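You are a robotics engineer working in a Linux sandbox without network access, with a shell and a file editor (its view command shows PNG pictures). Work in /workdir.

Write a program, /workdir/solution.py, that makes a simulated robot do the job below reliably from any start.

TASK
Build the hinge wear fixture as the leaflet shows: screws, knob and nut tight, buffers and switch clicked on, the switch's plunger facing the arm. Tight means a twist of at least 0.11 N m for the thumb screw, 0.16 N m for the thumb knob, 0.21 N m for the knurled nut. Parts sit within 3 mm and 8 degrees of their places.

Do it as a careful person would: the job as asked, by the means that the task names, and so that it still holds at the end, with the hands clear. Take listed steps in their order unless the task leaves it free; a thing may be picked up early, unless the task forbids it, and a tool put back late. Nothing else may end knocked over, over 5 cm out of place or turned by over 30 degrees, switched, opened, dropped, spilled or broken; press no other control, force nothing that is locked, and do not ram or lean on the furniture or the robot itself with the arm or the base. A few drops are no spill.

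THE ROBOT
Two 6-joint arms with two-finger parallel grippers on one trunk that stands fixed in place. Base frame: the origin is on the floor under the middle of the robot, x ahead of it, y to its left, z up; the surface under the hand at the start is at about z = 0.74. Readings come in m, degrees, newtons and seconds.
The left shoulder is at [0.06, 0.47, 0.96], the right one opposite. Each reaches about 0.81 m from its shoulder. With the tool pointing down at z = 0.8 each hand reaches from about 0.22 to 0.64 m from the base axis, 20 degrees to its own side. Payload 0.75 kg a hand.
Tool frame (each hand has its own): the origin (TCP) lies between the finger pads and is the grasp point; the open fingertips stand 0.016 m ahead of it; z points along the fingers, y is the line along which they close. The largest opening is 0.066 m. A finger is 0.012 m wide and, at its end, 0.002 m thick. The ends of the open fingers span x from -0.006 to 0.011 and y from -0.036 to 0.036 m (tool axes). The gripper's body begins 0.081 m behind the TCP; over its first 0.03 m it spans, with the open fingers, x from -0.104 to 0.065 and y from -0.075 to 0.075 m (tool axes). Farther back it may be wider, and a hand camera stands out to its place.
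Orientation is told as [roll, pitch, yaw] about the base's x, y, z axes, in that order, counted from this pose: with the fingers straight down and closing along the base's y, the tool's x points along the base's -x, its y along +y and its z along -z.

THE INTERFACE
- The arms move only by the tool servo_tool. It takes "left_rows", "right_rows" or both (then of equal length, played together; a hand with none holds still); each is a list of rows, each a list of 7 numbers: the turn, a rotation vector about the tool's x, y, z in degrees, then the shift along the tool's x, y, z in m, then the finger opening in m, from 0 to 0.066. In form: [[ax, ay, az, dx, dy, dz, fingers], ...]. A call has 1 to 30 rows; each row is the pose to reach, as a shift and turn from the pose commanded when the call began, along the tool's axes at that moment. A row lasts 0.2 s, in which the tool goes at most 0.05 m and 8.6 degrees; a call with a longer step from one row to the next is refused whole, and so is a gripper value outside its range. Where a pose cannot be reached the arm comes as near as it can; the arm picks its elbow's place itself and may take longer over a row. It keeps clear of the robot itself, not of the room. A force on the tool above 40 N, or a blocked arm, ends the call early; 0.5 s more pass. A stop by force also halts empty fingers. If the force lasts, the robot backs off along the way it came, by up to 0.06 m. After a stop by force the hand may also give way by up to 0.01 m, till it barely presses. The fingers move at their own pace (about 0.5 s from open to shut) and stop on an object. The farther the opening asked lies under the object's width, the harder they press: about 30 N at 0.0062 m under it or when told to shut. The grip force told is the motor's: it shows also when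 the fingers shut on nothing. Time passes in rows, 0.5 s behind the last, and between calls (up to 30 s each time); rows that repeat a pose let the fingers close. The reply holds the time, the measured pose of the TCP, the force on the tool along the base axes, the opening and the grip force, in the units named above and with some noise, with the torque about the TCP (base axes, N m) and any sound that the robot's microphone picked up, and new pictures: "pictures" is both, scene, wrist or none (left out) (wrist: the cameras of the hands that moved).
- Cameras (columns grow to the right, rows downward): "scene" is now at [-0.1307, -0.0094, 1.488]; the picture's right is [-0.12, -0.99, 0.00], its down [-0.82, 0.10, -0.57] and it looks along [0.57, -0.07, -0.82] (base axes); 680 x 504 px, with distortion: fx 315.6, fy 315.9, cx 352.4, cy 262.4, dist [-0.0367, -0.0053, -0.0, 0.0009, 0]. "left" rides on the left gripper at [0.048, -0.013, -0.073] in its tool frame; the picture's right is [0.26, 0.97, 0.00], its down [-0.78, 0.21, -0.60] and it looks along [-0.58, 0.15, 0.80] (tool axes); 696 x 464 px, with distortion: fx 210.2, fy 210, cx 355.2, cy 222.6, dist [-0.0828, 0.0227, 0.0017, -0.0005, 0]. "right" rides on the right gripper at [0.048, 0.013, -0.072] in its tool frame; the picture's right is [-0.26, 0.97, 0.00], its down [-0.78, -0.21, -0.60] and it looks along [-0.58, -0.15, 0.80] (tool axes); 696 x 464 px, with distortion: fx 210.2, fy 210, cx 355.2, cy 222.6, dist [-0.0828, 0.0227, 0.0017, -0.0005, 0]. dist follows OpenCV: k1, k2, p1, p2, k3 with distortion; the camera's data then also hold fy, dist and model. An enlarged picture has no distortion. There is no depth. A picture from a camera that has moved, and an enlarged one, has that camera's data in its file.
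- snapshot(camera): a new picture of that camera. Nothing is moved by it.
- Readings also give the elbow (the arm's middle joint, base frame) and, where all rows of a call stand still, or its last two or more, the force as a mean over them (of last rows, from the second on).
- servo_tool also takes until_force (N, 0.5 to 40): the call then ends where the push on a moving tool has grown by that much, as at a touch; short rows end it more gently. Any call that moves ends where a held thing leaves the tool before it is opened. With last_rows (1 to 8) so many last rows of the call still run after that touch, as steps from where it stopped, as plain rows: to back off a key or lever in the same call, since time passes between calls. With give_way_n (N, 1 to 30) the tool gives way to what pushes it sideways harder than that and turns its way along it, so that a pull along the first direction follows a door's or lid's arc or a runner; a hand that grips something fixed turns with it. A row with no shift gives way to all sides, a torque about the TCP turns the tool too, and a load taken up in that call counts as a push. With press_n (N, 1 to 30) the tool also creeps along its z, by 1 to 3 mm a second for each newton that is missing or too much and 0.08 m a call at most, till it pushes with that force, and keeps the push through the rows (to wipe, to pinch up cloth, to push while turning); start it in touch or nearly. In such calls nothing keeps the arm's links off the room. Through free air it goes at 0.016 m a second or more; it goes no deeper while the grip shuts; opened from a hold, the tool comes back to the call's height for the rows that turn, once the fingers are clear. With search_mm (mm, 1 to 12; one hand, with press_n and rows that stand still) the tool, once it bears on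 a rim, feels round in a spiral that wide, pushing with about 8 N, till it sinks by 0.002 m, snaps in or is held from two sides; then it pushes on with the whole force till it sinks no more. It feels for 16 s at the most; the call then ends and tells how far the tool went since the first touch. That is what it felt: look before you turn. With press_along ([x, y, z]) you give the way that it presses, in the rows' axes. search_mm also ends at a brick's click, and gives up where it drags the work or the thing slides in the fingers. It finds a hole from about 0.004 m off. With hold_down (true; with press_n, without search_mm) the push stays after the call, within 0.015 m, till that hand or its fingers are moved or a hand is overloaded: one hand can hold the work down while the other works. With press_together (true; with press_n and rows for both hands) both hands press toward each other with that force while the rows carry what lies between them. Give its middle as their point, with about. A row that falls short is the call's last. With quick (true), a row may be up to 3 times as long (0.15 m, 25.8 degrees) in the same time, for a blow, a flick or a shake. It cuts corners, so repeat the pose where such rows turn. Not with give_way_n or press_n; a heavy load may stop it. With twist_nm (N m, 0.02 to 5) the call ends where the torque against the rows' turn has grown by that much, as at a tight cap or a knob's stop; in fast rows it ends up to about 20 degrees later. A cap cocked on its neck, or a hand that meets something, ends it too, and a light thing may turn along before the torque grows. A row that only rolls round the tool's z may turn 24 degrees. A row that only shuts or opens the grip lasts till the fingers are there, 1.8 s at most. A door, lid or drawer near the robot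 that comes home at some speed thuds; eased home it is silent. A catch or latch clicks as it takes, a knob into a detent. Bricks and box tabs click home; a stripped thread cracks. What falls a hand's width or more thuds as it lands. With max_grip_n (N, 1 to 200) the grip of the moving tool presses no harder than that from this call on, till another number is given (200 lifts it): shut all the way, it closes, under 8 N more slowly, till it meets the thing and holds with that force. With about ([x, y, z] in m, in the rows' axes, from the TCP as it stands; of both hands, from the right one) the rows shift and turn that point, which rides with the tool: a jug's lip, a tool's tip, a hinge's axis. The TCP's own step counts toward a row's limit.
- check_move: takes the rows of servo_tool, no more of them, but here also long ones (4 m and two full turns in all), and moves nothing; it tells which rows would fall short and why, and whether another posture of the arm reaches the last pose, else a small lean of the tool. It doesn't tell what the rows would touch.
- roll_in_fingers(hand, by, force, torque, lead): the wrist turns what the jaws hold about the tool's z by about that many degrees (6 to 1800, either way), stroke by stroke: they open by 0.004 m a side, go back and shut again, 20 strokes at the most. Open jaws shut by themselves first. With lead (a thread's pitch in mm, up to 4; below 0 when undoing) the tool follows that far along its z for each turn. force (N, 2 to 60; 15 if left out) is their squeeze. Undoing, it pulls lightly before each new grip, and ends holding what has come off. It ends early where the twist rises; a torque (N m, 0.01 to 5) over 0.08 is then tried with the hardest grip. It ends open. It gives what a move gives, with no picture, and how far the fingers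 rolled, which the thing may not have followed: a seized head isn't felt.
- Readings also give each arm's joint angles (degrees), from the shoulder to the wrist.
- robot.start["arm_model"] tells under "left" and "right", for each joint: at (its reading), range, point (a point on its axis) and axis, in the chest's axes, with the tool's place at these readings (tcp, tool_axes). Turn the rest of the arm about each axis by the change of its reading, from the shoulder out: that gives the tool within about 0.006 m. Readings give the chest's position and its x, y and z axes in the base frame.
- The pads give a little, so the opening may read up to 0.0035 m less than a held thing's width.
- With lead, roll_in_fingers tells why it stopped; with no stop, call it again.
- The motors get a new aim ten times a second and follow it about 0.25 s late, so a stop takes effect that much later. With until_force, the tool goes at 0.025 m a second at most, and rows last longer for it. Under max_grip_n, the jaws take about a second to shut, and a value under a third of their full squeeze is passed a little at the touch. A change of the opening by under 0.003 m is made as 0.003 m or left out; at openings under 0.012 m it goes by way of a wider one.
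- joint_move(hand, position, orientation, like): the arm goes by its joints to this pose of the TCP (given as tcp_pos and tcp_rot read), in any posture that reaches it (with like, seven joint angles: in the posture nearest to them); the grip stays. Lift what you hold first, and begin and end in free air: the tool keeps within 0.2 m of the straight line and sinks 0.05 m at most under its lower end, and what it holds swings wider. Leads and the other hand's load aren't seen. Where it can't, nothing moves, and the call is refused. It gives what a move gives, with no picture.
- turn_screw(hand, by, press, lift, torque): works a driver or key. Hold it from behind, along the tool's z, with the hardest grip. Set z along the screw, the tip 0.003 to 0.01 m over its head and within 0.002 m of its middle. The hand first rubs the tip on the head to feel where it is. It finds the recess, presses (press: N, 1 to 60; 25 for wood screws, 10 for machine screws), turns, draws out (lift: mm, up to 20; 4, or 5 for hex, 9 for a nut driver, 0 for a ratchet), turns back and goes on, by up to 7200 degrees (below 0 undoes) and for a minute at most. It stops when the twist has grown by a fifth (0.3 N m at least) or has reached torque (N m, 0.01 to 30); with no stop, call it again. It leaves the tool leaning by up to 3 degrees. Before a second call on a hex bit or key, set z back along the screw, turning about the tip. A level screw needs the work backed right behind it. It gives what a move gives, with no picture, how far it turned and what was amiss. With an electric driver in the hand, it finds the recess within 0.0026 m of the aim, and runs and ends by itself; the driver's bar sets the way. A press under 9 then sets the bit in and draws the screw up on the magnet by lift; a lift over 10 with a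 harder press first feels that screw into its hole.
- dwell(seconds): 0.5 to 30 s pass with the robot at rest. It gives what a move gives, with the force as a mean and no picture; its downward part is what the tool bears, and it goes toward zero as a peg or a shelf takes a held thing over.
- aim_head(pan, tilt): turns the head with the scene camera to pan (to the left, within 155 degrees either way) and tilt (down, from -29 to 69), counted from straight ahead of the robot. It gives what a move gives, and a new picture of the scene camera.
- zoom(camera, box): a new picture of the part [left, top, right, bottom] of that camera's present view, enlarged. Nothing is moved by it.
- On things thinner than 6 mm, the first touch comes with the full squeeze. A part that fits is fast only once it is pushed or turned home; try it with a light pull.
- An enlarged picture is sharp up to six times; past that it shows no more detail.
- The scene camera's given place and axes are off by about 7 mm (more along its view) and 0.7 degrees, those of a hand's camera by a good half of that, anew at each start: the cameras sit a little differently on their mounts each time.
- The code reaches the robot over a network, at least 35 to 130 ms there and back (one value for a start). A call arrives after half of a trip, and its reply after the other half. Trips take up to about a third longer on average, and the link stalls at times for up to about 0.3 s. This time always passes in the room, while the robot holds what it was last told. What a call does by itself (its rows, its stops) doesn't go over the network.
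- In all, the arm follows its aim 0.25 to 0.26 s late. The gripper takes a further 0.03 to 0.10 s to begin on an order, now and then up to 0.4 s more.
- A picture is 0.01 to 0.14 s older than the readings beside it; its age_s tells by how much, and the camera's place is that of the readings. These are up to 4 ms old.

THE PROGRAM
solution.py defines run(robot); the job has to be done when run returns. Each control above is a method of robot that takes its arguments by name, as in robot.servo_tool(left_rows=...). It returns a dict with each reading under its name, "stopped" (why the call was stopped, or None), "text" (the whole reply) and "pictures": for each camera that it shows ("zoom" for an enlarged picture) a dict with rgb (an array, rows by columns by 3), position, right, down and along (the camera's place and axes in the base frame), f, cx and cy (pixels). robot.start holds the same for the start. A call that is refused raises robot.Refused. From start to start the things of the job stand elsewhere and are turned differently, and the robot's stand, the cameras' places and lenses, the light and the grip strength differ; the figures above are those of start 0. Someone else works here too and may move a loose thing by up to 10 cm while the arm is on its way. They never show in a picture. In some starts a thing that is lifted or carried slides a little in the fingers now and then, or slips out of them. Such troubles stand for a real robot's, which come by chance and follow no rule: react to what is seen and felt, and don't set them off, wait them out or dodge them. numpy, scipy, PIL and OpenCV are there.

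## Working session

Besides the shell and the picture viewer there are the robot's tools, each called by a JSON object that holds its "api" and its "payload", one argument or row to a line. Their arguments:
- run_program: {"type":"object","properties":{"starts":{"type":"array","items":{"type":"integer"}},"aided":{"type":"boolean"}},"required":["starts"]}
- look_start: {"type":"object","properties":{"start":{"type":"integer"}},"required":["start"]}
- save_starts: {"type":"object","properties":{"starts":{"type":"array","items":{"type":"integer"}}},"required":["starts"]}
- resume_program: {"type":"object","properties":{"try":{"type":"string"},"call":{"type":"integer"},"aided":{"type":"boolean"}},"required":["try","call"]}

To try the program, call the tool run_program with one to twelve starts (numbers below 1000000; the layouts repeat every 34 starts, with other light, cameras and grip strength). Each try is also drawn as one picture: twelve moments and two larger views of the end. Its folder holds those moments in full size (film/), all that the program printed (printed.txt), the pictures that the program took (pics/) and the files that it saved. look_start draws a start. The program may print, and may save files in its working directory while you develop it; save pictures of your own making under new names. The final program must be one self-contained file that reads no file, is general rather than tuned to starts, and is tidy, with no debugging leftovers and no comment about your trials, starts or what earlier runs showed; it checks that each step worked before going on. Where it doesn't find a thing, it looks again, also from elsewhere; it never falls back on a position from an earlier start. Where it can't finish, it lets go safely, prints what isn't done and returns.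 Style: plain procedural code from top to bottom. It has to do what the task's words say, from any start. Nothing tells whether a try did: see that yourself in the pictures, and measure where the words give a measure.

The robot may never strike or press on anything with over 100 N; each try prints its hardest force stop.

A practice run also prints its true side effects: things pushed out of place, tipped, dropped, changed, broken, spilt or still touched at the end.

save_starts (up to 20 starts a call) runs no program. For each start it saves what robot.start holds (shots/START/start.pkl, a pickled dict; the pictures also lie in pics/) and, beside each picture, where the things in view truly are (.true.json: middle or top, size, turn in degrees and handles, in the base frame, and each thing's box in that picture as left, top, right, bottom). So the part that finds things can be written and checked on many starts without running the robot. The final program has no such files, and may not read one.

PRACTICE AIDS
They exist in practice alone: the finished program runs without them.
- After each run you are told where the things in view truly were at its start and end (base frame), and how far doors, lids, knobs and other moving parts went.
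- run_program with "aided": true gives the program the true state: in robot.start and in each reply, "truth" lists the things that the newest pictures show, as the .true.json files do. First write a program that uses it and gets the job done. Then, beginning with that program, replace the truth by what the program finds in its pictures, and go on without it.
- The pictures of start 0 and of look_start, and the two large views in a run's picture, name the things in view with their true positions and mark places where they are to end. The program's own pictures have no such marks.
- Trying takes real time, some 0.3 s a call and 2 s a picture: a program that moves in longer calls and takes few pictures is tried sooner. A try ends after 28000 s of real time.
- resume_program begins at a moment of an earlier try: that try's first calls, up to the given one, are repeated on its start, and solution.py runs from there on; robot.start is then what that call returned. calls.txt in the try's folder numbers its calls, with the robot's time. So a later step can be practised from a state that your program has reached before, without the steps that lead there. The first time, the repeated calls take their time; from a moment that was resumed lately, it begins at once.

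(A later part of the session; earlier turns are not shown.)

```bash
cd /workdir/src; cat p6_plan.py p7_survey.py
```

```text
# ------------------------------------------------------------------------------------- planning

MAP_SIZE = (1520, 740)
PAD = np.array([3.1, 0, 10])
FINGER_END = filled([-1.9, 8.1, 0, 1.7, 15.7], [-16.2, 16.3, 3.9, 18, -25], 5)
FINGER_ROOT = np.vstack([filled([-18, 19, 3, 20, -30], [-27, 27, 0, 28, -48], 10),
                         filled([-27, 27, 0, 28, -58], [-22, 22, 0, 28, -80], 12)])
GRIPPER_BODY = np.vstack([filled([*sides, z0], [*sides, z1], 18) for *sides, z0, z1 in (
    (-22, 22, -75, 75, -81, -110), (-104, -35, -26, 26, -85, -135), (30, 65, -28, 28, -68, -100),
    (-35, 35, -35, 35, -125, -230))])


def map_pixels(points):
    """Where points lie in the map of the table, which has a pixel for each mm."""
    return [760, 880] - np.asarray(points)[..., 1::-1]


def map_cells(points):
    pixels = np.clip(map_pixels(points), 0, np.array(MAP_SIZE) - 1).astype(int)
    return pixels[..., 1], pixels[..., 0]


def paint(image, pixels, value):
    return cv2.fillConvexPoly(image, cv2.convexHull(np.rint(pixels).astype(np.int32)), value)


def height_map(things):
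    heights = np.zeros(MAP_SIZE[::-1], np.float32)
    for points in sorted((moved(thing.T, piece.points) for thing in things for piece in thing.solids),
                         key=lambda points: points[:, 2].max()):
        paint(heights, map_pixels(points), round(points[:, 2].max()))
    return heights


def placed(*left_out):
    """The things whose places are known."""
    return [thing for thing in state.things.values()
            if thing.T is not None and not any(thing is other for other in left_out)]


def map_room(*left_out):
    """Maps, for each height, how far it is sideways to the nearest obstacle."""
    heights = np.maximum(height_map(placed(*left_out)), state.surroundings)
    state.levels = np.unique(heights)
    state.room = np.array([np.minimum(cv2.distanceTransform((heights < level).astype(np.uint8), cv2.DIST_L2, 3), 99)
                           for level in np.r_[state.levels, np.inf]], np.uint8)


def room(poses, points, margin=0.0):
    """The least sideways room that the points have in each of the poses, with a margin all round."""
    points = np.einsum("nij,kj->nki", poses[:, :3, :3], points, optimize=True) + poses[:, None, :3, 3]
    layers = np.searchsorted(state.levels, points[..., 2] - margin)
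    return state.room[(layers, *map_cells(points))].min(1) - float(margin)


def pair(points, opening):
    points = points + [0, opening / 2, 0]
    return np.vstack([points, points * [1, -1, 1]])


def gripper_room(tools, opening):
    return np.min([room(tools, pair(FINGER_END, opening)), room(tools, pair(FINGER_ROOT, opening), 2),
                   room(tools, GRIPPER_BODY, 7)], axis=0)


def crowding(free):
    return np.where(free < 1, np.inf, (np.maximum(14 - free, 0) / 6) ** 2)


def posture_costs(hand, tools, rise):
    """How awkward it is for the arm to be at the tool poses and to rise from them."""
    low, high = joints_for(hand, tools), joints_for(hand, shift(z=rise) @ tools)
    strain = np.maximum(45 - np.minimum(low[:, 2], high[:, 2]), 0) / 14
    strain = np.c_[strain, np.maximum(abs(low - [0, 0, 0, 0, 70, 0]) - [90, 90, 140, 40, 35, 130], 0) / 25]
    return np.where(comfortable(low) & comfortable(high), (strain ** 2).sum(1), np.inf)


def tool_costs(tools, openings, rise, steepest=0.1):
    """What it costs each hand to be at the tool poses; infinite where it cannot, or the fingers close too steeply."""
    tilts, slopes = 180 - lean(tools), abs(tools[..., 2, 1])
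    costs = np.full((2,) + tilts.shape, np.inf)
    level = (slopes < steepest) & (tilts < 62)
    for k, hand in enumerate(HANDS):
        costs[k][level] = posture_costs(hand, tools[level], rise) + (tilts[level] / 40) ** 2 + 25 * slopes[level] ** 2
    for opening in set(np.ravel(openings)) - {0}:
        reached = np.isfinite(costs).any(0) & (openings == opening)
        chunks = np.array_split(tools[reached], 1 + reached.sum() // 1000)
        costs[:, reached] += crowding(np.concatenate([gripper_room(chunk, opening) for chunk in chunks]))
    return costs + state.chance.uniform(0, state.setbacks, costs.shape)


def grasps(thing):
    """The tool poses, in the thing's frame, that hold it without running into it, their widths and their flaws."""
    found, planes = [], [piece.planes for piece in thing.solids]
    for grip in thing.grips:
        slant, spin = grid([*range(-170, 181, 10), -15, 15], grip.spins)
        points = np.vstack([pair(np.vstack([FINGER_END, FINGER_ROOT]), grip.width + 9), GRIPPER_BODY])
        for T in shift(*grip.point) @ turn("z", spin) @ turn("y", 180 - slant) @ shift(*-PAD):
            if all((moved(T, points) @ p[:, :3].T + p[:, 3]).max(1).min() > 3.5 for p in planes):
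                end_on = max(abs(angle_between(T[:3, :3] @ [-0.48, 0, 0.88], np.array([0, 0, 1.0])) - 90) - 55, 0)
                found.append((T, grip.width, grip.flaw + (end_on / 10) ** 2 * (0.05 if thing.stands else 1)))
    if thing.round:
        found += [(shift(*thing.middle) @ turn("x", side) @ shift(*-PAD), thing.height, 0) for side in (90, -90)]
    return [np.array(column) for column in zip(*found)]


def widened(width, spare):
    return np.minimum(width + spare, FULL_OPENING)


def holds(thing, poses, choices, openings, rise, steepest=0.1):
    """For each pose of the thing, hand and grasp: the least cost, and the tool pose that has it."""
    spins = turn("z", np.arange(0, 360, 15) if thing.round else [0])
    tools = poses[:, None, None] @ spins[:, None] @ choices
    costs = tool_costs(tools, openings, rise, steepest).transpose(1, 2, 0, 3)
    best = tools[np.arange(len(poses))[:, None, None], costs.argmin(1), np.arange(len(choices))]
    return costs.min(1).reshape(len(poses), -1), best.reshape(len(poses), -1, 4, 4)


def upside_down(thing):
    return shift(z=thing.height) @ turn("y", 180)


def resting_places(thing):
    """Free places on the table to set the thing down in, and what each costs."""
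    spots = shift(*grid(range(300, 700, 20), range(-600, 601, 20), 0))
    reach = np.min([length(spots[:, :2, 3] - SHOULDER[hand][:2], axis=1) for hand in HANDS], axis=0)
    spots = spots[(reach > 340) & (reach < 700) & (room(spots, np.array([[0, 0, 1.0]])) > 25 + min(thing.width, 40) / 2)]
    yaws = turn("z", np.arange(0, 360, 30))
    ways = [np.eye(4)] * thing.stands if thing.round else list(yaws @ shift(*-thing.middle[:2]))
    if thing.name == "switch" and lean(thing.T) > 120:
        ways += list(yaws @ shift(z=11) @ turn("x", -90) @ shift(z=-thing.middle[2]))
    if thing.round and (not thing.stands or lean(thing.T) > 120):
        ways += list(yaws @ shift(z=thing.width / 2) @ turn("y", 90) @ shift(z=-thing.middle[2]))
    if thing.round and lean(thing.T) > 120:
        ways.append(upside_down(thing))
    places = spots[:, None] @ np.array(ways)
    flat, foot = places.reshape(-1, 4, 4), thing.cloud
    points = np.einsum("nij,kj->nki", flat[:, :3, :3], foot) + flat[:, None, :3, 3]
    free = np.minimum(state.room[1], state.spare)[map_cells(points)].min(1)
    costs = crowding(free - 15.0).reshape(places.shape[:2])
    costs += 2 * (lean(places) > 45) + length(spots[:, None, :2, 3] - thing.T[:2, 3], axis=2) / 300
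    usable = np.flatnonzero(np.isfinite(costs).any(1))
    if not len(usable):
        raise Trouble("there is no room on the table")
    xy = spots[usable, :2, 3]
    chosen = [np.argmin(length(xy - [400, 0], axis=1))]
    for _ in range(35):
        chosen.append(np.argmax(length(xy[:, None] - xy[chosen], axis=2).min(1) / (250 + abs(xy[:, 1]))))
    chosen = np.unique(usable[chosen])
    usable = np.isfinite(costs[chosen])
    return places[chosen][usable], costs[chosen][usable]


def route(thing, seat, rise, aside):
    """The first move of the cheapest way to bring the thing to the seat, if need be by way of the table.

    With aside, the move has to end on the table.
    """
    map_room(thing)
    choices, widths, flaws = grasps(thing)
    ends = np.array([seat, seat @ upside_down(thing)][:1 + thing.even])
    first, first_tools = holds(thing, thing.T[None], choices, widened(widths, 10), 45, 0.6)
    last, last_tools = holds(thing, ends, choices, 0 if aside else widened(widths, 6), rise)
    first, last = first[0] + 2 * np.tile(widths != thing.width, 2), last + np.tile(flaws, 2)
    if aside:
        last += np.repeat([4 * (seat[1, 3] * SHOULDER[hand][1] < 0) for hand in HANDS], len(choices))
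    places, costs, tools, to_go = ends, last, last_tools, np.zeros(len(ends))
    if aside or (first + last).min() > 6:
        spots, extra = resting_places(thing)
        more, more_tools = holds(thing, spots, choices, widened(widths, 10), 45)
        places, costs, tools = np.vstack([ends, spots]), np.vstack([last, more]), np.vstack([last_tools, more_tools])
        to_go = np.r_[to_go, (100 if aside else np.inf) + extra]
        for _ in range(3):
            onward = (more + (costs + to_go[:, None]).min(0)).min(1)
            to_go[len(ends):] = np.minimum(to_go[len(ends):], onward + extra + 6)
        to_go[:len(ends)] = np.inf if aside else 0
    total = first + costs + to_go[:, None]
    place, grasp = np.unravel_index(total.argmin(), total.shape)
    if not np.isfinite(total.min()):
        raise Trouble(f"there is no way to take the {thing.name} to its place")
    say("route", thing.name, HANDS[grasp // len(choices)], "final" if place < len(ends) else places[place][:3, 3], "tilt", (180 - lean(first_tools[0, grasp])).round(), (180 - lean(tools[place, grasp])).round(), "grip", moved(choices[grasp % len(choices)], PAD), "costs", np.array([first[grasp], costs[place, grasp], to_go[place]])) #D
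    return Record(hand=HANDS[grasp // len(choices)], pick=first_tools[0, grasp], put=tools[place, grasp],
                  width=widths[grasp % len(choices)], place=places[place], final=place < len(ends))


def cheapest(tools, costs):
    """The hand and the tool pose with the least cost."""
    if not np.isfinite(costs.min()):
        raise Trouble("neither hand has the reach and the room")
    hand, k = np.unravel_index(costs.argmin(), costs.shape)
    return HANDS[hand], tools[k]


def go_to(hand, goal):
    """Moves to the joint readings through free air."""
    arm = state.arms[hand]
    map_room(arm.held)
    paths = []
    for start_lift, end_lift, drawn_in in zip(*grid((0, 6, 12, 20), (0, 6, 12, 20), (0, 1))):
        a, b = arm.q - [0, start_lift, 0, 0, 0, 0], goal - [0, end_lift, 0, 0, 0, 0]
        middle = (a + b) / 2
        middle[1:3] = np.array([-5, 95]) if drawn_in else middle[1:3]
        path = np.array([arm.q, a, middle, b, goal])
        tools = true_tool(hand, np.linspace(path[:-1], path[1:], 9).reshape(-1, 6))
        low = shift(z=-12) @ tools
        free = gripper_room(low, arm.gap)
        if arm.held:
            free = np.minimum(free, room(low @ arm.grip, arm.held.cloud))
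        steps = length(np.diff(tools[:, :3, 3].reshape(9, 4, 3), axis=0), axis=2)
        danger = (np.maximum(25 - free, 0) / 8) ** 2
        paths.append(((danger.reshape(9, 4)[1:] * (steps + 1)).sum() + steps.sum() + 3 * (start_lift + end_lift), path))
    path = min(paths, key=lambda entry: entry[0])[1]
    travel(hand, [q for q, before in zip(path[1:], path) if length(q - before) > 0] or [goal], 0.7)


def park(*hands):
    for hand in hands:
        if length(state.arms[hand].q - parking(hand)) > 5:
            go_to(hand, parking(hand))


def bring_over(hand, T):
    """Parks the other hand and takes this one to the tool pose."""
    park(*set(HANDS) - {hand})
    goal = joints_for(hand, T)
    if np.isnan(goal).any():
        raise Trouble("a place is out of reach")
    go_to(hand, goal)


# --------------------------------------------------------------------------------------- survey

# Colours against that of the table, as logarithms: brightness, red over green, blue over both.
COLOURS = {"table": (0, 0, 0), "shade": (-0.45, 0.01, -0.02), "grey": (0, -0.06, 0.17), "black": (-1, -0.07, 0.18),
           "navy": (-0.4, -0.28, 0.56), "blue": (-0.4, -0.48, 0.9), "green": (-0.6, -0.6, 0.03),
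           "brass": (-0.1, 0.05, -0.34), "yellow": (-0.3, 0.11, -0.92), "gold": (-0.25, 0.17, -0.59),
           "wood": (-0.45, 0.22, -0.31), "copper": (-0.6, 0.44, -0.53), "orange": (-0.55, 0.52, -0.85),
           "red": (-0.8, 0.95, -0.47), "purple": (-0.45, 0.42, 0.6), "white": (0.28, -0.02, 0.06)}
COLOUR_NUMBERS = {name: number for number, name in enumerate(COLOURS)}
TAKEN = -1
LEAFLET_HEIGHT = 280
DECK_EDGE, DECK_HEIGHT = 222, 100
SADDLE_HEIGHT = 16
# The rolls and pitches at which a part that is not round may lie when it is not upright.
TUMBLES = {"bracket": [(20, 0), (-20, 0), (0, 15), (0, -15), (105, 0), (-105, 0), (0, 99), (0, -124)],
           "door arm": [(20, 0), (-20, 0), (0, 9), (0, -9)],
           "switch": [(90, 0), (-90, 0), (180, 0), (35, 0), (-35, 0), (0, 25), (0, -25), (0, 90), (0, -90)]}


def top_view(lens, camera):
    """Enlarged pictures of the table, joined to one as from straight above with a pixel for each mm."""
    eye, size = lens.T[:3, 3], np.array(lens.rgb.shape[1::-1])
    above = Record(T=shift(*eye) @ turn("z", -90) @ turn("x", 180), f=eye[2], centre=map_pixels(eye))
    pixels = project(lens, box(150, 880, -760, 760, 0, 0))
    low, high = np.maximum(pixels.min(0), 0), np.minimum(pixels.max(0), size)
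    tile = (high - low) / [4, 2] + 8
    total, weights = 0, 1e-6
    for corner in np.transpose(grid(np.linspace(low[0], high[0] - tile[0], 4), (low[1], high[1] - tile[1]))):
        view = zoomed(camera, np.r_[corner, corner + tile], lens.T)
        rays = np.array([[1, 0, -view.centre[0]], [0, 1, -view.centre[1]], [0, 0, view.f]])
        H = [[above.f, 0, above.centre[0]], [0, above.f, above.centre[1]], [0, 0, 1]] \
            @ (inverse(above.T) @ view.T)[:3, :3] @ rays
        rows, columns = (np.minimum(np.arange(n), np.arange(n)[::-1]) for n in view.rgb.shape[:2])
        weight = cv2.warpPerspective(np.minimum.outer(rows, columns).astype(np.float32), H, MAP_SIZE)[..., None]
        total = total + weight * cv2.warpPerspective(view.rgb, H, MAP_SIZE, flags=cv2.INTER_CUBIC)
        weights = weights + weight
    return make_view((total / weights).astype(np.uint8), above.T, above.f, above.centre)


def colour_numbers(view):
    """The nearest known colour for each pixel of a top view; off the table, the pixels count as taken."""
    colours = np.log(view.soft + 8) @ np.array([[1 / 3, 1, -0.5], [1 / 3, -1, -0.5], [1 / 3, 0, 1]], np.float32)
    small, lit = colours[::4, ::4], view.layers[::4, ::4, 0] > 60
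    table = np.median(small[40:130, 40:340][lit[40:130, 40:340]], axis=0)
    for tolerance in (2.5, 1.5, 1):
        bare = length((small - table) / [0.14, 0.025, 0.04], axis=2)[..., None] < tolerance
        sums = sum(cv2.GaussianBlur(np.dstack([small * bare, bare]), (0, 0), s) * k for s, k in ((8, 1), (40, 0.05)))
        table = sums[..., :3] / (sums[..., 3:] + 1e-9)
    colours = (colours - cv2.resize(table, MAP_SIZE)) * np.float32([0.25, 1.4, 1])
    known = np.float32(list(COLOURS.values())) * np.float32([0.25, 1.4, 1])
    numbers = (2 * colours @ known.T - (known ** 2).sum(1)).argmax(2).astype(np.int8)
    numbers[numbers == COLOUR_NUMBERS["white"]] = COLOUR_NUMBERS["grey"]
    bare = max(patches(length(colours, axis=2) < 0.06, 15), key=cv2.contourArea)
    numbers[paint(np.zeros(numbers.shape, np.uint8), bare, 1) == 0] = TAKEN
    return numbers


def coloured(numbers, colours):
    return np.isin(numbers, [COLOUR_NUMBERS[colour] for colour in colours.split("/")])


def patches(mask, width):
    """The outlines of the mask's areas that are wider than the width, holes counted in."""
    def outlines(image):
        return cv2.findContours(image, cv2.RETR_EXTERNAL, cv2.CHAIN_APPROX_SIMPLE)[0]

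    whole = cv2.drawContours(np.zeros(mask.shape, np.uint8), outlines(mask.astype(np.uint8)), -1, 1, cv2.FILLED)
    kernel = cv2.getStructuringElement(cv2.MORPH_ELLIPSE, (width, width))
    return [points[:, 0] for points in outlines(cv2.morphologyEx(whole, cv2.MORPH_OPEN, kernel))]


def sketch(view, thing, T):
    """The thing's silhouette, with 1 for its main colour and 2 for the other, and where that begins in the view."""
    pieces = sorted(thing.solids, key=lambda piece: moved(T, piece.middle)[2])
    pixels = [project(view, moved(T, piece.points)) for piece in pieces]
    low = np.floor(np.vstack(pixels).min(0)).astype(int) - 5
    image = np.zeros((np.ceil(np.vstack(pixels).max(0)).astype(int) + 6 - low)[::-1], np.uint8)
    for piece, points in zip(pieces, pixels):
        paint(image, points - low, 1 if piece is thing.solids[0] else len(thing.colours))
    return image, low


def window(low, shape):
    return np.ix_(*(np.clip(np.arange(a, a + n), 0, most - 1) for a, n, most in zip(low[::-1], shape, MAP_SIZE[::-1])))


def likeness(view, thing, T, reach):
    """How well the colours of a top view match the thing near the pose, and the pose that matches best."""
    image, low = sketch(view, thing, T)
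    numbers = view.numbers[window(low - reach, np.add(image.shape, 2 * reach))]
    main, other, bare = (np.float32(coloured(numbers, c)) for c in (thing.colours[0], thing.colours[-1], "table"))
    other *= 5 if thing.name == "switch" else 1
    kernel = np.ones((3, 3))
    core = cv2.erode(np.uint8(image == 1), kernel)
    rim = (cv2.dilate(image, kernel, iterations=4) > 0) & (cv2.dilate(image, kernel) == 0)
    scores = sum(cv2.matchTemplate(seen, np.float32(where), cv2.TM_CCORR)
                 for seen, where in ((main - bare / 2, core), (other - bare / 4, image == 2), (-main, rim)))
    row, column = np.unravel_index(scores.argmax(), scores.shape)
    scale = 1 - moved(T, thing.middle)[2] / view.f
    return scores.max() / (core.sum() + np.sum(image == 2)), shift((reach - row) * scale, (reach - column) * scale) @ T


def take_out(view, thing):
    """Marks the pixels that the thing accounts for."""
    image, low = sketch(view, thing, thing.T)
    area = window(low, image.shape)
    numbers = view.numbers[area]
    for k, colour in enumerate(thing.colours):
        near = cv2.dilate(np.uint8(image == k + 1), np.ones((5, 5))) > 0
        numbers[near & (coloured(numbers, colour) | (k > 0) | (thing.width > 0))] = TAKEN
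    view.numbers[area] = numbers


def rested(view, thing, T):
    """The pose, moved along the line of sight till the thing rests on what is under it."""
    eye, points = view.T[:3, 3], np.vstack([corners(thing.solids), thing.middle * [1, 1, 0]])
    for _ in range(2):
        at, ray = moved(T, points), eye - moved(T, thing.middle)
        T = shift(*ray / ray[2] * (view.ground[map_cells(at)] - at[:, 2]).max()) @ T
    return T


def attitudes(thing):
    """The ways in which the thing may lie, and how unlikely each is."""
    if not thing.round:
        ways = [(yaw, 0, 0) for yaw in range(0, 360, 4)]
        ways += [(yaw, roll, pitch) for yaw in range(0, 360, 12) for roll, pitch in TUMBLES.get(thing.name, ())]
        yaws, rolls, pitches = np.transpose(ways)
        return turn("z", yaws) @ turn("x", rolls) @ turn("y", pitches), 0.15 * ((rolls != 0) | (pitches != 0))
    yaws, tilts = grid(range(0, 360, 15), range(0, 91 if thing.even else 181, 15))
    yaws, tilts = (angles[((yaws == 0) | (tilts % 180 > 0)) & (thing.stands | (tilts > 40))] for angles in (yaws, tilts))
    return turn("z", yaws) @ turn("y", tilts), 0.11 * (tilts % 90 > 0) + 0.05 * (tilts != 90 * (not thing.stands))


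def find(view, thing):
    """Looks for the thing all over a top view; gives its likely poses, the best one first."""
    main = np.float32(coloured(view.numbers, thing.colours[0]))
    size = np.sqrt(np.prod(np.sort(np.ptp(thing.solids[0].points, axis=0))[1:]))
    density = cv2.blur(cv2.blur(main, (int(size * 0.7),) * 2), (int(size * 0.5),) * 2)
    if "washer" in thing.name:
        density *= 1 + cv2.dilate(np.uint8(view.ground == SADDLE_HEIGHT), np.ones((31, 31)))
    turns, doubts = attitudes(thing)
    found = []
    for enough in (1.75, 1.75, 1.75, 1.75, 1.3, 1.3, 1.3, 1.3):
        row, column = np.unravel_index(density.argmax(), density.shape)
        if density[row, column] < 0.15 or any(entry[0] > enough for entry in found):
            break
        cv2.circle(density, (int(column), int(row)), int(size), 0, cv2.FILLED)
        starts = shift(880 - row, 760 - column) @ turns @ shift(*-thing.solids[0].middle)
        matches = [likeness(view, thing, rested(view, thing, T), int(0.35 * size + 6) + 60 * (thing.name == "door arm"))
                   for T in starts]
        scores = np.array([score for score, _ in matches]) - doubts
        if scores.max() < 0.2:
            continue
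        scores += thing.round * (lean(turns) % 180 < 1)
        for _ in range(12 if thing.round else 4):
            k = scores.argmax()
            T, tip = rested(view, thing, matches[k][1]), 5 if doubts[k] > 0.1 else 0.1
            errors = freedom(moved(T, thing.middle), (tip, tip, 4), (4, 4, 4))
            edges = fit(view, thing.shape, T, errors, 10, (3, 2, 1.5, 1, 0.7, 0.5))
            on_saddle = "washer" in thing.name and abs(T[2, 3] - SADDLE_HEIGHT) < 1 and doubts[k] == 0
            in_vain = sum(length(moved(T, thing.middle)[:2] - place[:2]) < 20 for place in thing.sought_at)
            found.append((likeness(view, thing, edges.T, 1)[0] + edges.support - doubts[k] + on_saddle / 2 - in_vain / 5,
                          rested(view, thing, tidied(thing, edges.T))))
            found[-1] += (likeness(view, thing, edges.T, 1)[0], edges.support) #D
            scores[differences(thing, turns, turns[k]) < 20] = -1
    found.sort(key=lambda entry: -entry[0])
    state.scores = np.array([(f[0], f[2], f[3], lean(f[1])) for f in found]) #D
    found = [f[:2] for f in found] #D
    return [T for score, T in found if score > max(0.9, found[0][0] - 0.25)]


def differences(thing, poses, T):
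    """By how many degrees the thing lies otherwise in the poses than in T."""
    return np.max([angle_between(poses[..., :3, k], T[:3, k]) for k in ((2,) if thing.round else (0, 2))], axis=0)


def note_surroundings(view):
    """Notes the robot's deck, and the leaflet and whatever else stands at the back, as obstacles."""
    state.surroundings = np.zeros(MAP_SIZE[::-1], np.float32)
    lines = cv2.morphologyEx(np.log(view.layers[..., 0] + 8), cv2.MORPH_GRADIENT, np.ones((3, 3))) > 0.15
    lines &= cv2.dilate(np.uint8(view.numbers == TAKEN), np.ones((15, 15))) == 0
    marked = lines | (view.numbers > COLOUR_NUMBERS["shade"])
    for points in patches(np.pad(marked, ((1, 0), (0, 0)), constant_values=True), 61):
        if points[:, 1].min() < 5:
            paint(state.surroundings, points, LEAFLET_HEIGHT)
    state.surroundings = cv2.dilate(state.surroundings, np.ones((11, 11)))
    paint(state.surroundings, map_pixels(box(0, DECK_EDGE, -760, 760, 0, 0)), DECK_HEIGHT)


def read_table(view, whole):
    """Finds the things that have no known place in a top view; in one of the whole table, the fixture too."""
    state.report = [] #D
    view.numbers, view.ground = colour_numbers(view), np.zeros(MAP_SIZE[::-1], np.float32)
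    if whole:
        state.spare = cv2.distanceTransform(np.uint8(view.numbers != TAKEN), cv2.DIST_L2, 3)
    for thing in sorted(state.things.values(), key=lambda thing: thing.base is None and thing is not state.fixture):
        if thing is state.fixture and whole:
            poses = find(view, thing)
            if not poses:
                raise Trouble("the fixture is not to be seen")
            thing.T = poses[0] if thing.T is None else thing.T
            move_fixture(poses[0])
        elif thing.T is None:
            thing.guesses = find(view, thing)
            if not thing.guesses:
                continue
            thing.T = thing.guesses[0]
        state.report.append((thing.name, state.scores)) #D
        take_out(view, thing)
        view.blockers.append((thing.shape, thing.T, 1.0))
        if not thing.width:
            view.ground = np.maximum(view.ground, cv2.erode(height_map([thing]), np.ones((5, 5))))
        if thing is state.fixture:
            if whole:
                note_surroundings(view)
            view.numbers[state.surroundings > 0] = TAKEN


def scene_view():
    park(*HANDS)
    picture = state.robot.aim_head(pan=0, tilt=55)["pictures"]["scene"]
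    T = state.scene_error @ told_pose(picture)
    return top_view(make_view(picture["rgb"], T, picture["f"], (picture["cx"], picture["cy"])), "scene")


def survey():
    """Finds the fixture and all loose things anew."""
    view = scene_view()
    for thing in placed(state.fixture):
        thing.T = thing.T if thing.base else None
    read_table(view, True)
    show_table(view) #D


def look_for(thing):
    """Looks for a thing that the head's camera has missed, from above with the hands' cameras."""
    for hand, x, y in product(HANDS, (420, 560), (80, 330)):
        if thing.T is None:
            lens = state.arms[hand].lens
            eye = np.array([x, y * np.sign(SHOULDER[hand][1]), 340])
            T = tool_poses(heading(eye - SHOULDER[hand]), 30, 180)
            bring_over(hand, shift(*eye - moved(T, state.arms[hand].mount[:3, 3])) @ T)
            lens.T = camera_pose(hand)
            view = top_view(lens, hand)
            read_table(view, False)
            show_table(view) #D
    if thing.T is None:
        raise Trouble(f"the {thing.name} is nowhere to be seen")
```

```bash
cd /workdir/src; cat p8_handle.py
```

```text
# ------------------------------------------------------------------------------------- handling

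def centre(thing):
    return moved(thing.T, thing.middle)


def tidied(thing, T):
    """The pose with an even thing's top up, a nearly upright one upright, and a round one's y axis level."""
    if thing.even and lean(T) > 90:
        T = T @ upside_down(thing)
    if min(lean(T), 180 - lean(T)) < 6:
        middle = moved(T, thing.middle)
        T = shift(*middle) @ aligning(T[:3, 2], np.array([0, 0, np.sign(T[2, 2])])) @ shift(*-middle) @ T
    elif thing.round:
        T = T @ turn("z", heading(T[2, :2]))
    return T


def move_fixture(T):
    change = T @ inverse(state.fixture.T)
    for thing in placed():
        if thing is state.fixture or thing.base:
            thing.T = change @ thing.T


def in_the_way(*left_out):
    """What may hide a thing from a camera, apart from the things left out."""
    return [(thing.shape, thing.T, 1.0) for thing in placed(*left_out)] \
        + [(arm.held.shape, true_tool(hand) @ arm.grip, 1.5) for hand, arm in state.arms.items() if arm.held]


def pixels_per_mm(view, point):
    return view.f / length(point - view.T[:3, 3])


def spot(hand, thing, slack):
    """Finds a thing within slack of its place in the hand's camera, and tells how it has moved."""
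    view = hand_view(hand, moved(thing.T, thing.cloud), 2 * slack + 4)
    view.blockers += in_the_way(thing)
    old, before = thing.T, centre(thing)

    def attempt(T, tip):
        middle = moved(T, thing.middle)
        return fit(view, thing.shape, T, freedom(middle, (tip, tip, 6), (slack, slack, 2)),
                   int(1.4 * slack * pixels_per_mm(view, middle)), (8, 6, 4, 3, 2, 1.5, 1))

    found = attempt(old, 0.5 if abs(wrapped(4 * lean(old))) < 12 else 5)
    others = thing.guesses[1:6] if found.support < (0.9 if thing.round else 0.75) else []
    if found.support < 0.7 and thing.round and not thing.base:
        turns = attitudes(thing)[0]
        others += [shift(*before) @ R @ shift(*-thing.middle) for R in turns[::len(turns) // 40 | 1]]
    elif found.support < 0.7 and not thing.base:
        pivot = thing.solids[0].middle
        rolls, pitches = grid(range(-24, 25, 12), range(-20, 21, 10))
        others += list(old @ shift(*pivot) @ turn("x", rolls) @ turn("y", pitches) @ shift(*-pivot))
    for T in others:
        other = attempt(T, 8)
        found = other if other.support > found.support + 0.05 else found
    show("spot " + thing.name, view, found) #D
    if found.support < (0.45 if thing.base else 0.6):
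        raise Trouble(f"the {thing.name} is not where it was")
    new = tidied(thing, found.T)
    axis = new[:3, 2] * (-1 if thing.even and new[:3, 2] @ old[:3, 2] < 0 else 1)
    swing = aligning(old[:3, 2], axis) if thing.round else pose((new @ inverse(old))[:3, :3], (0, 0, 0))
    change = shift(*moved(new, thing.middle)) @ swing @ shift(*-before)
    thing.T, thing.guesses = change @ old, []
    say("spot", centre(thing) - before, to_twist(swing)[:3], "at", centre(thing), lean(thing.T).round()) #D
    return change


def slide(hand, T, speed=0.3):
    """Moves along a straight line to the tool pose."""
    start = true_tool(hand)
    twist = to_twist(inverse(start) @ T)
    shares = np.linspace(0, 1, int(length(twist[3:]) / 12 + length(twist[:3]) / 8) + 2)[1:]
    goals = joints_for(hand, np.array([start @ from_twist(twist * share) for share in shares]))
    if np.isnan(goals).any():
        raise Trouble("a place is out of reach")
    travel(hand, goals, speed)


def lower(hand, T):
    """Slides slowly to the tool pose, or as far as it goes."""
    with suppress(Blocked):
        slide(hand, T, 0.1)


def miss(hand, T):
    """How far the held thing's foot, else the pads' middle, is from where the tool pose would have it."""
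    point = state.arms[hand].grip[:3, 3] if state.arms[hand].held else PAD
    return moved(true_tool(hand), point) - moved(T, point)


def settle(hand, T, tolerance, sag=0):
    """Comes down on the tool pose, again and again with a better aim, till it is met. Gives that aim."""
    aim = shift(z=sag) @ T
    for attempt in range(5):
        if attempt:
            aim = shift(*np.clip(miss(hand, T), -3, 3) * [-0.5, -0.5, -0.4]) @ aim
            slide(hand, shift(z=7) @ aim, 0.2)
        slide(hand, aim, 0.1)
        say("settle", miss(hand, T)) #D
        if length(miss(hand, T) / [1, 1, 3]) < tolerance:
            break
    return aim


def lift(hand):
    """Rises straight up till the fingers and what they hold are clear."""
    arm, tool = state.arms[hand], true_tool(hand)
    map_room(arm.held)
    points = np.vstack([pair(FINGER_END, arm.gap)] + ([moved(arm.grip, arm.held.cloud)] if arm.held else []))
    heights = np.arange(25, 101, 5)
    rise = heights[np.argmax((room(shift(z=heights) @ tool, points) > 14) | (heights == 100))] + 12
    while rise > 0 and not joints_for(hand, shift(z=rise) @ tool)[2] > 18:
        rise -= 5
    slide(hand, shift(z=rise) @ tool)


def grips(hand, width):
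    """Whether the fingers have shut on something that wide."""
    return abs(state.arms[hand].gap - width + 1.5) < 3.5


def check_hold(hand):
    """Measures how the held thing sits in the fingers."""
    arm = state.arms[hand]
    thing, tool = arm.held, true_tool(hand)
    if not grips(hand, arm.width):
        raise Trouble(f"the {thing.name} is not in the fingers")
    T = tool @ arm.grip
    view = hand_view(hand, moved(T, thing.cloud), 12)
    pad = moved(tool, PAD)

    def attempt(pivot, slack):
        errors = np.vstack([freedom(pad, (0.5, slack, 1), (slack, 0.4, slack), tool),
                            freedom(T[:3, 3], (0, 0, 5 * (thing.name == "bracket")), 0, T)])
        start = tool @ shift(*PAD) @ turn("y", pivot) @ shift(*-PAD) @ arm.grip
        return fit(view, thing.shape, start, errors, int(2 * slack * pixels_per_mm(view, pad)), (6, 4, 3, 2, 1.5, 1))

    found = attempt(0, 1.5)
    if found.support < 0.85:
        slipped = best_fit([attempt(pivot, 5) for pivot in (0, -10, 10, -22, 22)])
        say("  slipped?", round(found.support, 2), round(slipped.support, 2)) #D
        found = slipped if slipped.support > found.support + 0.08 else found
    show("hold " + thing.name, view, found) #D
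    if found.support < 0.25:
        raise Trouble(f"the {thing.name} sits badly in the fingers")
    say("hold", "gap", round(arm.gap, 1), "turn", to_twist(inverse(tool) @ found.T @ inverse(arm.grip))[:3], "shift", moved(inverse(tool) @ found.T, thing.grips[0].point) - moved(arm.grip, thing.grips[0].point)) #D
    arm.grip = inverse(tool) @ found.T


def pick(hand, thing, tool, width):
    """Takes the thing up with the tool pose, unless it turns out to lie otherwise than was thought."""
    arm, between_pads = state.arms[hand], moved(inverse(thing.T) @ tool, PAD)
    above = max(45, moved(thing.T, thing.cloud)[:, 2].max() - tool[2, 3] + 30)
    arm.opening = FULL_OPENING
    bring_over(hand, shift(z=above) @ tool)
    change = spot(hand, thing, 12)
    if length(to_twist(change)[:3]) > 10:
        thing.T = tidied(thing, thing.T)
        return False
    map_room(thing)
    opening = widened(width, 10 + np.clip(gripper_room(tool[None], widened(width, 10))[0] - 3, 0, 8))
    tool = change @ tool
    slide(hand, shift(z=26) @ tool)
    tool = spot(hand, thing, 3) @ tool
    arm.opening = opening
    slide(hand, shift(z=18) @ tool, 0.1)
    settle(hand, tool, 1.4)
    if miss(hand, tool)[2] > 3.5:
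        raise Trouble(f"the fingers do not get round the {thing.name}")
    grip = inverse(true_tool(hand)) @ thing.T
    arm.grip = shift(y=-moved(grip, between_pads)[1]) @ grip
    arm.held, arm.width, arm.taken_at, thing.T, thing.base = thing, width, tool, None, None
    set_opening(hand, 0)
    lift(hand)
    check_hold(hand)
    return True


def holding_pose(hand, place, planned):
    """The tool pose near the planned one that brings the held thing to the place."""
    arm = state.arms[hand]
    tools = place @ turn("z", np.arange(360.0) if arm.held.round else [0]) @ inverse(arm.grip)
    return tools[length(to_twist(inverse(planned) @ tools)[:, :3], axis=1).argmin()]


def let_go(hand):
    arm = state.arms[hand]
    thing, arm.held = arm.held, None
    thing.T = tidied(thing, true_tool(hand) @ arm.grip)
    set_opening(hand, arm.width + 7)
    lift(hand)


def touch_down(hand, tool):
    """Lowers the hand to the tool pose or, if that comes first, till it meets something."""
    slide(hand, shift(z=12) @ tool)
    for height in (6, 2, -2):
        lower(hand, shift(z=height) @ tool)
        if miss(hand, tool)[2] > height + 3:
            break
    say("touch down", miss(hand, tool)) #D


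def put_down(hand, place, planned):
    thing = state.arms[hand].held
    bring_over(hand, shift(z=40) @ planned)
    check_hold(hand)
    touch_down(hand, holding_pose(hand, place, planned))
    let_go(hand)
    thing.T = shift(z=place[2, 3] - thing.T[2, 3]) @ thing.T


def fetch(thing, seat, rise, aside=False):
    """Gets the thing into a hand in a way that suits the seat; with aside, onto a free place of the table."""
    for _ in range(7):
        look_for(thing)
        thing.sought_at.append(centre(thing))
        move = route(thing, seat, rise, aside)
        if pick(move.hand, thing, move.pick, move.width):
            thing.sought_at = []
            if thing.even and lean(move.place) > 135:
                state.arms[move.hand].grip = state.arms[move.hand].grip @ upside_down(thing)
            if not move.final:
                put_down(move.hand, move.place, move.put)
            if move.final or aside:
                return move
    raise Trouble(f"the {thing.name} does not come to lie well")


def sight_fixture(hand, target):
    """Measures where the fixture lies from the hand as it stands, most closely at the target, which moves with it."""
    fixture = state.fixture
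    view = hand_view(hand, target + np.array(box(-80, 80, -80, 80, 20 - target[2], 10)), 0)
    view.blockers += in_the_way(fixture)
    errors = freedom(target, (0.3, 0.3, 1), (2, 2, 2))
    found = fit(view, fixture.shape, fixture.T, errors, 20, (5, 3, 2, 1.5, 1))
    others = []
    if found.support < 0.99:
        starts = shift(*np.vstack([circle(4.5, 0)[::4], circle(9, 0)[::4]]).T) @ fixture.T
        others += [fit(view, fixture.shape, T, errors, 0, (5, 3, 2, 1)) for T in starts]
    if found.support < 0.75:
        others.append(fit(view, fixture.shape, fixture.T, freedom(target, (0.3, 0.3, 4), (8, 8, 2)), 50, WIDE[3:]))
    for other in others:
        found = other if other.strength > found.strength + 0.015 + 1 / (other.count + 1) else found
    show("seat fixture", view, found) #D
    if found.count < 20:
        return target
    if found.support < 0.5:
        raise Trouble("the fixture is not where it was")
    say("fixture", moved(found.T @ inverse(fixture.T), target) - target, to_twist(found.T @ inverse(fixture.T))[:3]) #D
    target = moved(found.T @ inverse(fixture.T), target)
    move_fixture(found.T)
    return target


def sight_base(hand, base, target):
    """Measures the fixture, and then more closely the part of it that takes the next one."""
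    target = sight_fixture(hand, target)
    view = hand_view(hand, target + np.array(box(-22, 22, -22, 22, -15, 5)), 0)
    view.blockers += in_the_way(base)
    start = base.T
    if base.base:
        start = seat_of(base) @ turn("z", heading((inverse(seat_of(base)) @ base.T)[:3, 0]))
    errors = np.vstack([freedom(start[:3, 3], (0, 0, base.name == "door arm"), 0), freedom(target, 0, (0.7, 0.7, 1.2))])
    found = fit(view, base.shape, start, errors, 0, (12, 8, 6) * bool(base.base) + (4, 3, 2, 1.5, 1))
    show("seat " + base.name, view, found) #D
    say("base", moved(found.T @ inverse(start), target) - target, "strain", round(getattr(found, "strain", 0), 1)) #D
    sound = found.support > 0.5 and found.strain < 3.5
    if base.base:
        base.T = found.T if sound else start
    elif sound:
        move_fixture(found.T)


def viewing_pose(hand, entry, target):
    """A tool pose over the entry from which the camera looks down on the target past the held thing."""
    arm = state.arms[hand]
    bearing, distance, height = grid(np.radians(range(0, 360, 30)), range(0, 71, 10), (14, 40, 70))
    tools = shift(distance * np.cos(bearing), distance * np.sin(bearing), height) @ entry
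    costs = np.minimum(posture_costs(hand, tools, 10) + crowding(gripper_room(tools, arm.gap)), 99)
    cameras = tools @ arm.mount
    sights = target - cameras[:, :3, 3]
    costs += distance / 10 + height / 25 + np.maximum(angle_between(sights, np.array([0, 0, -1.0])) - 48, 0) / 3
    costs += np.maximum(angle_between(sights, cameras[:, :3, 2]) - 35, 0)
    fingers = finger_shape(arm.gap) + finger_roots(arm.gap)
    around = target + np.vstack([circle(7, 0)[::2], circle(35, -10)[::2]])
    for k, tool in enumerate(tools):
        eye, points = arm.mount[:3, 3], moved(inverse(tool), around)
        to_thing = inverse(arm.grip)
        costs[k] += 20 * np.mean(hidden(fingers, eye, points, 1)
                                 | hidden(arm.held.shape, moved(to_thing, eye), moved(to_thing, points), 1))
    say("lookout", distance[costs.argmin()], height[costs.argmin()], "from vertical", angle_between(sights, np.array([0, 0, -1.0]))[costs.argmin()].round(), "cost", costs.min().round(1)) #D
    return tools[costs.argmin()]
```

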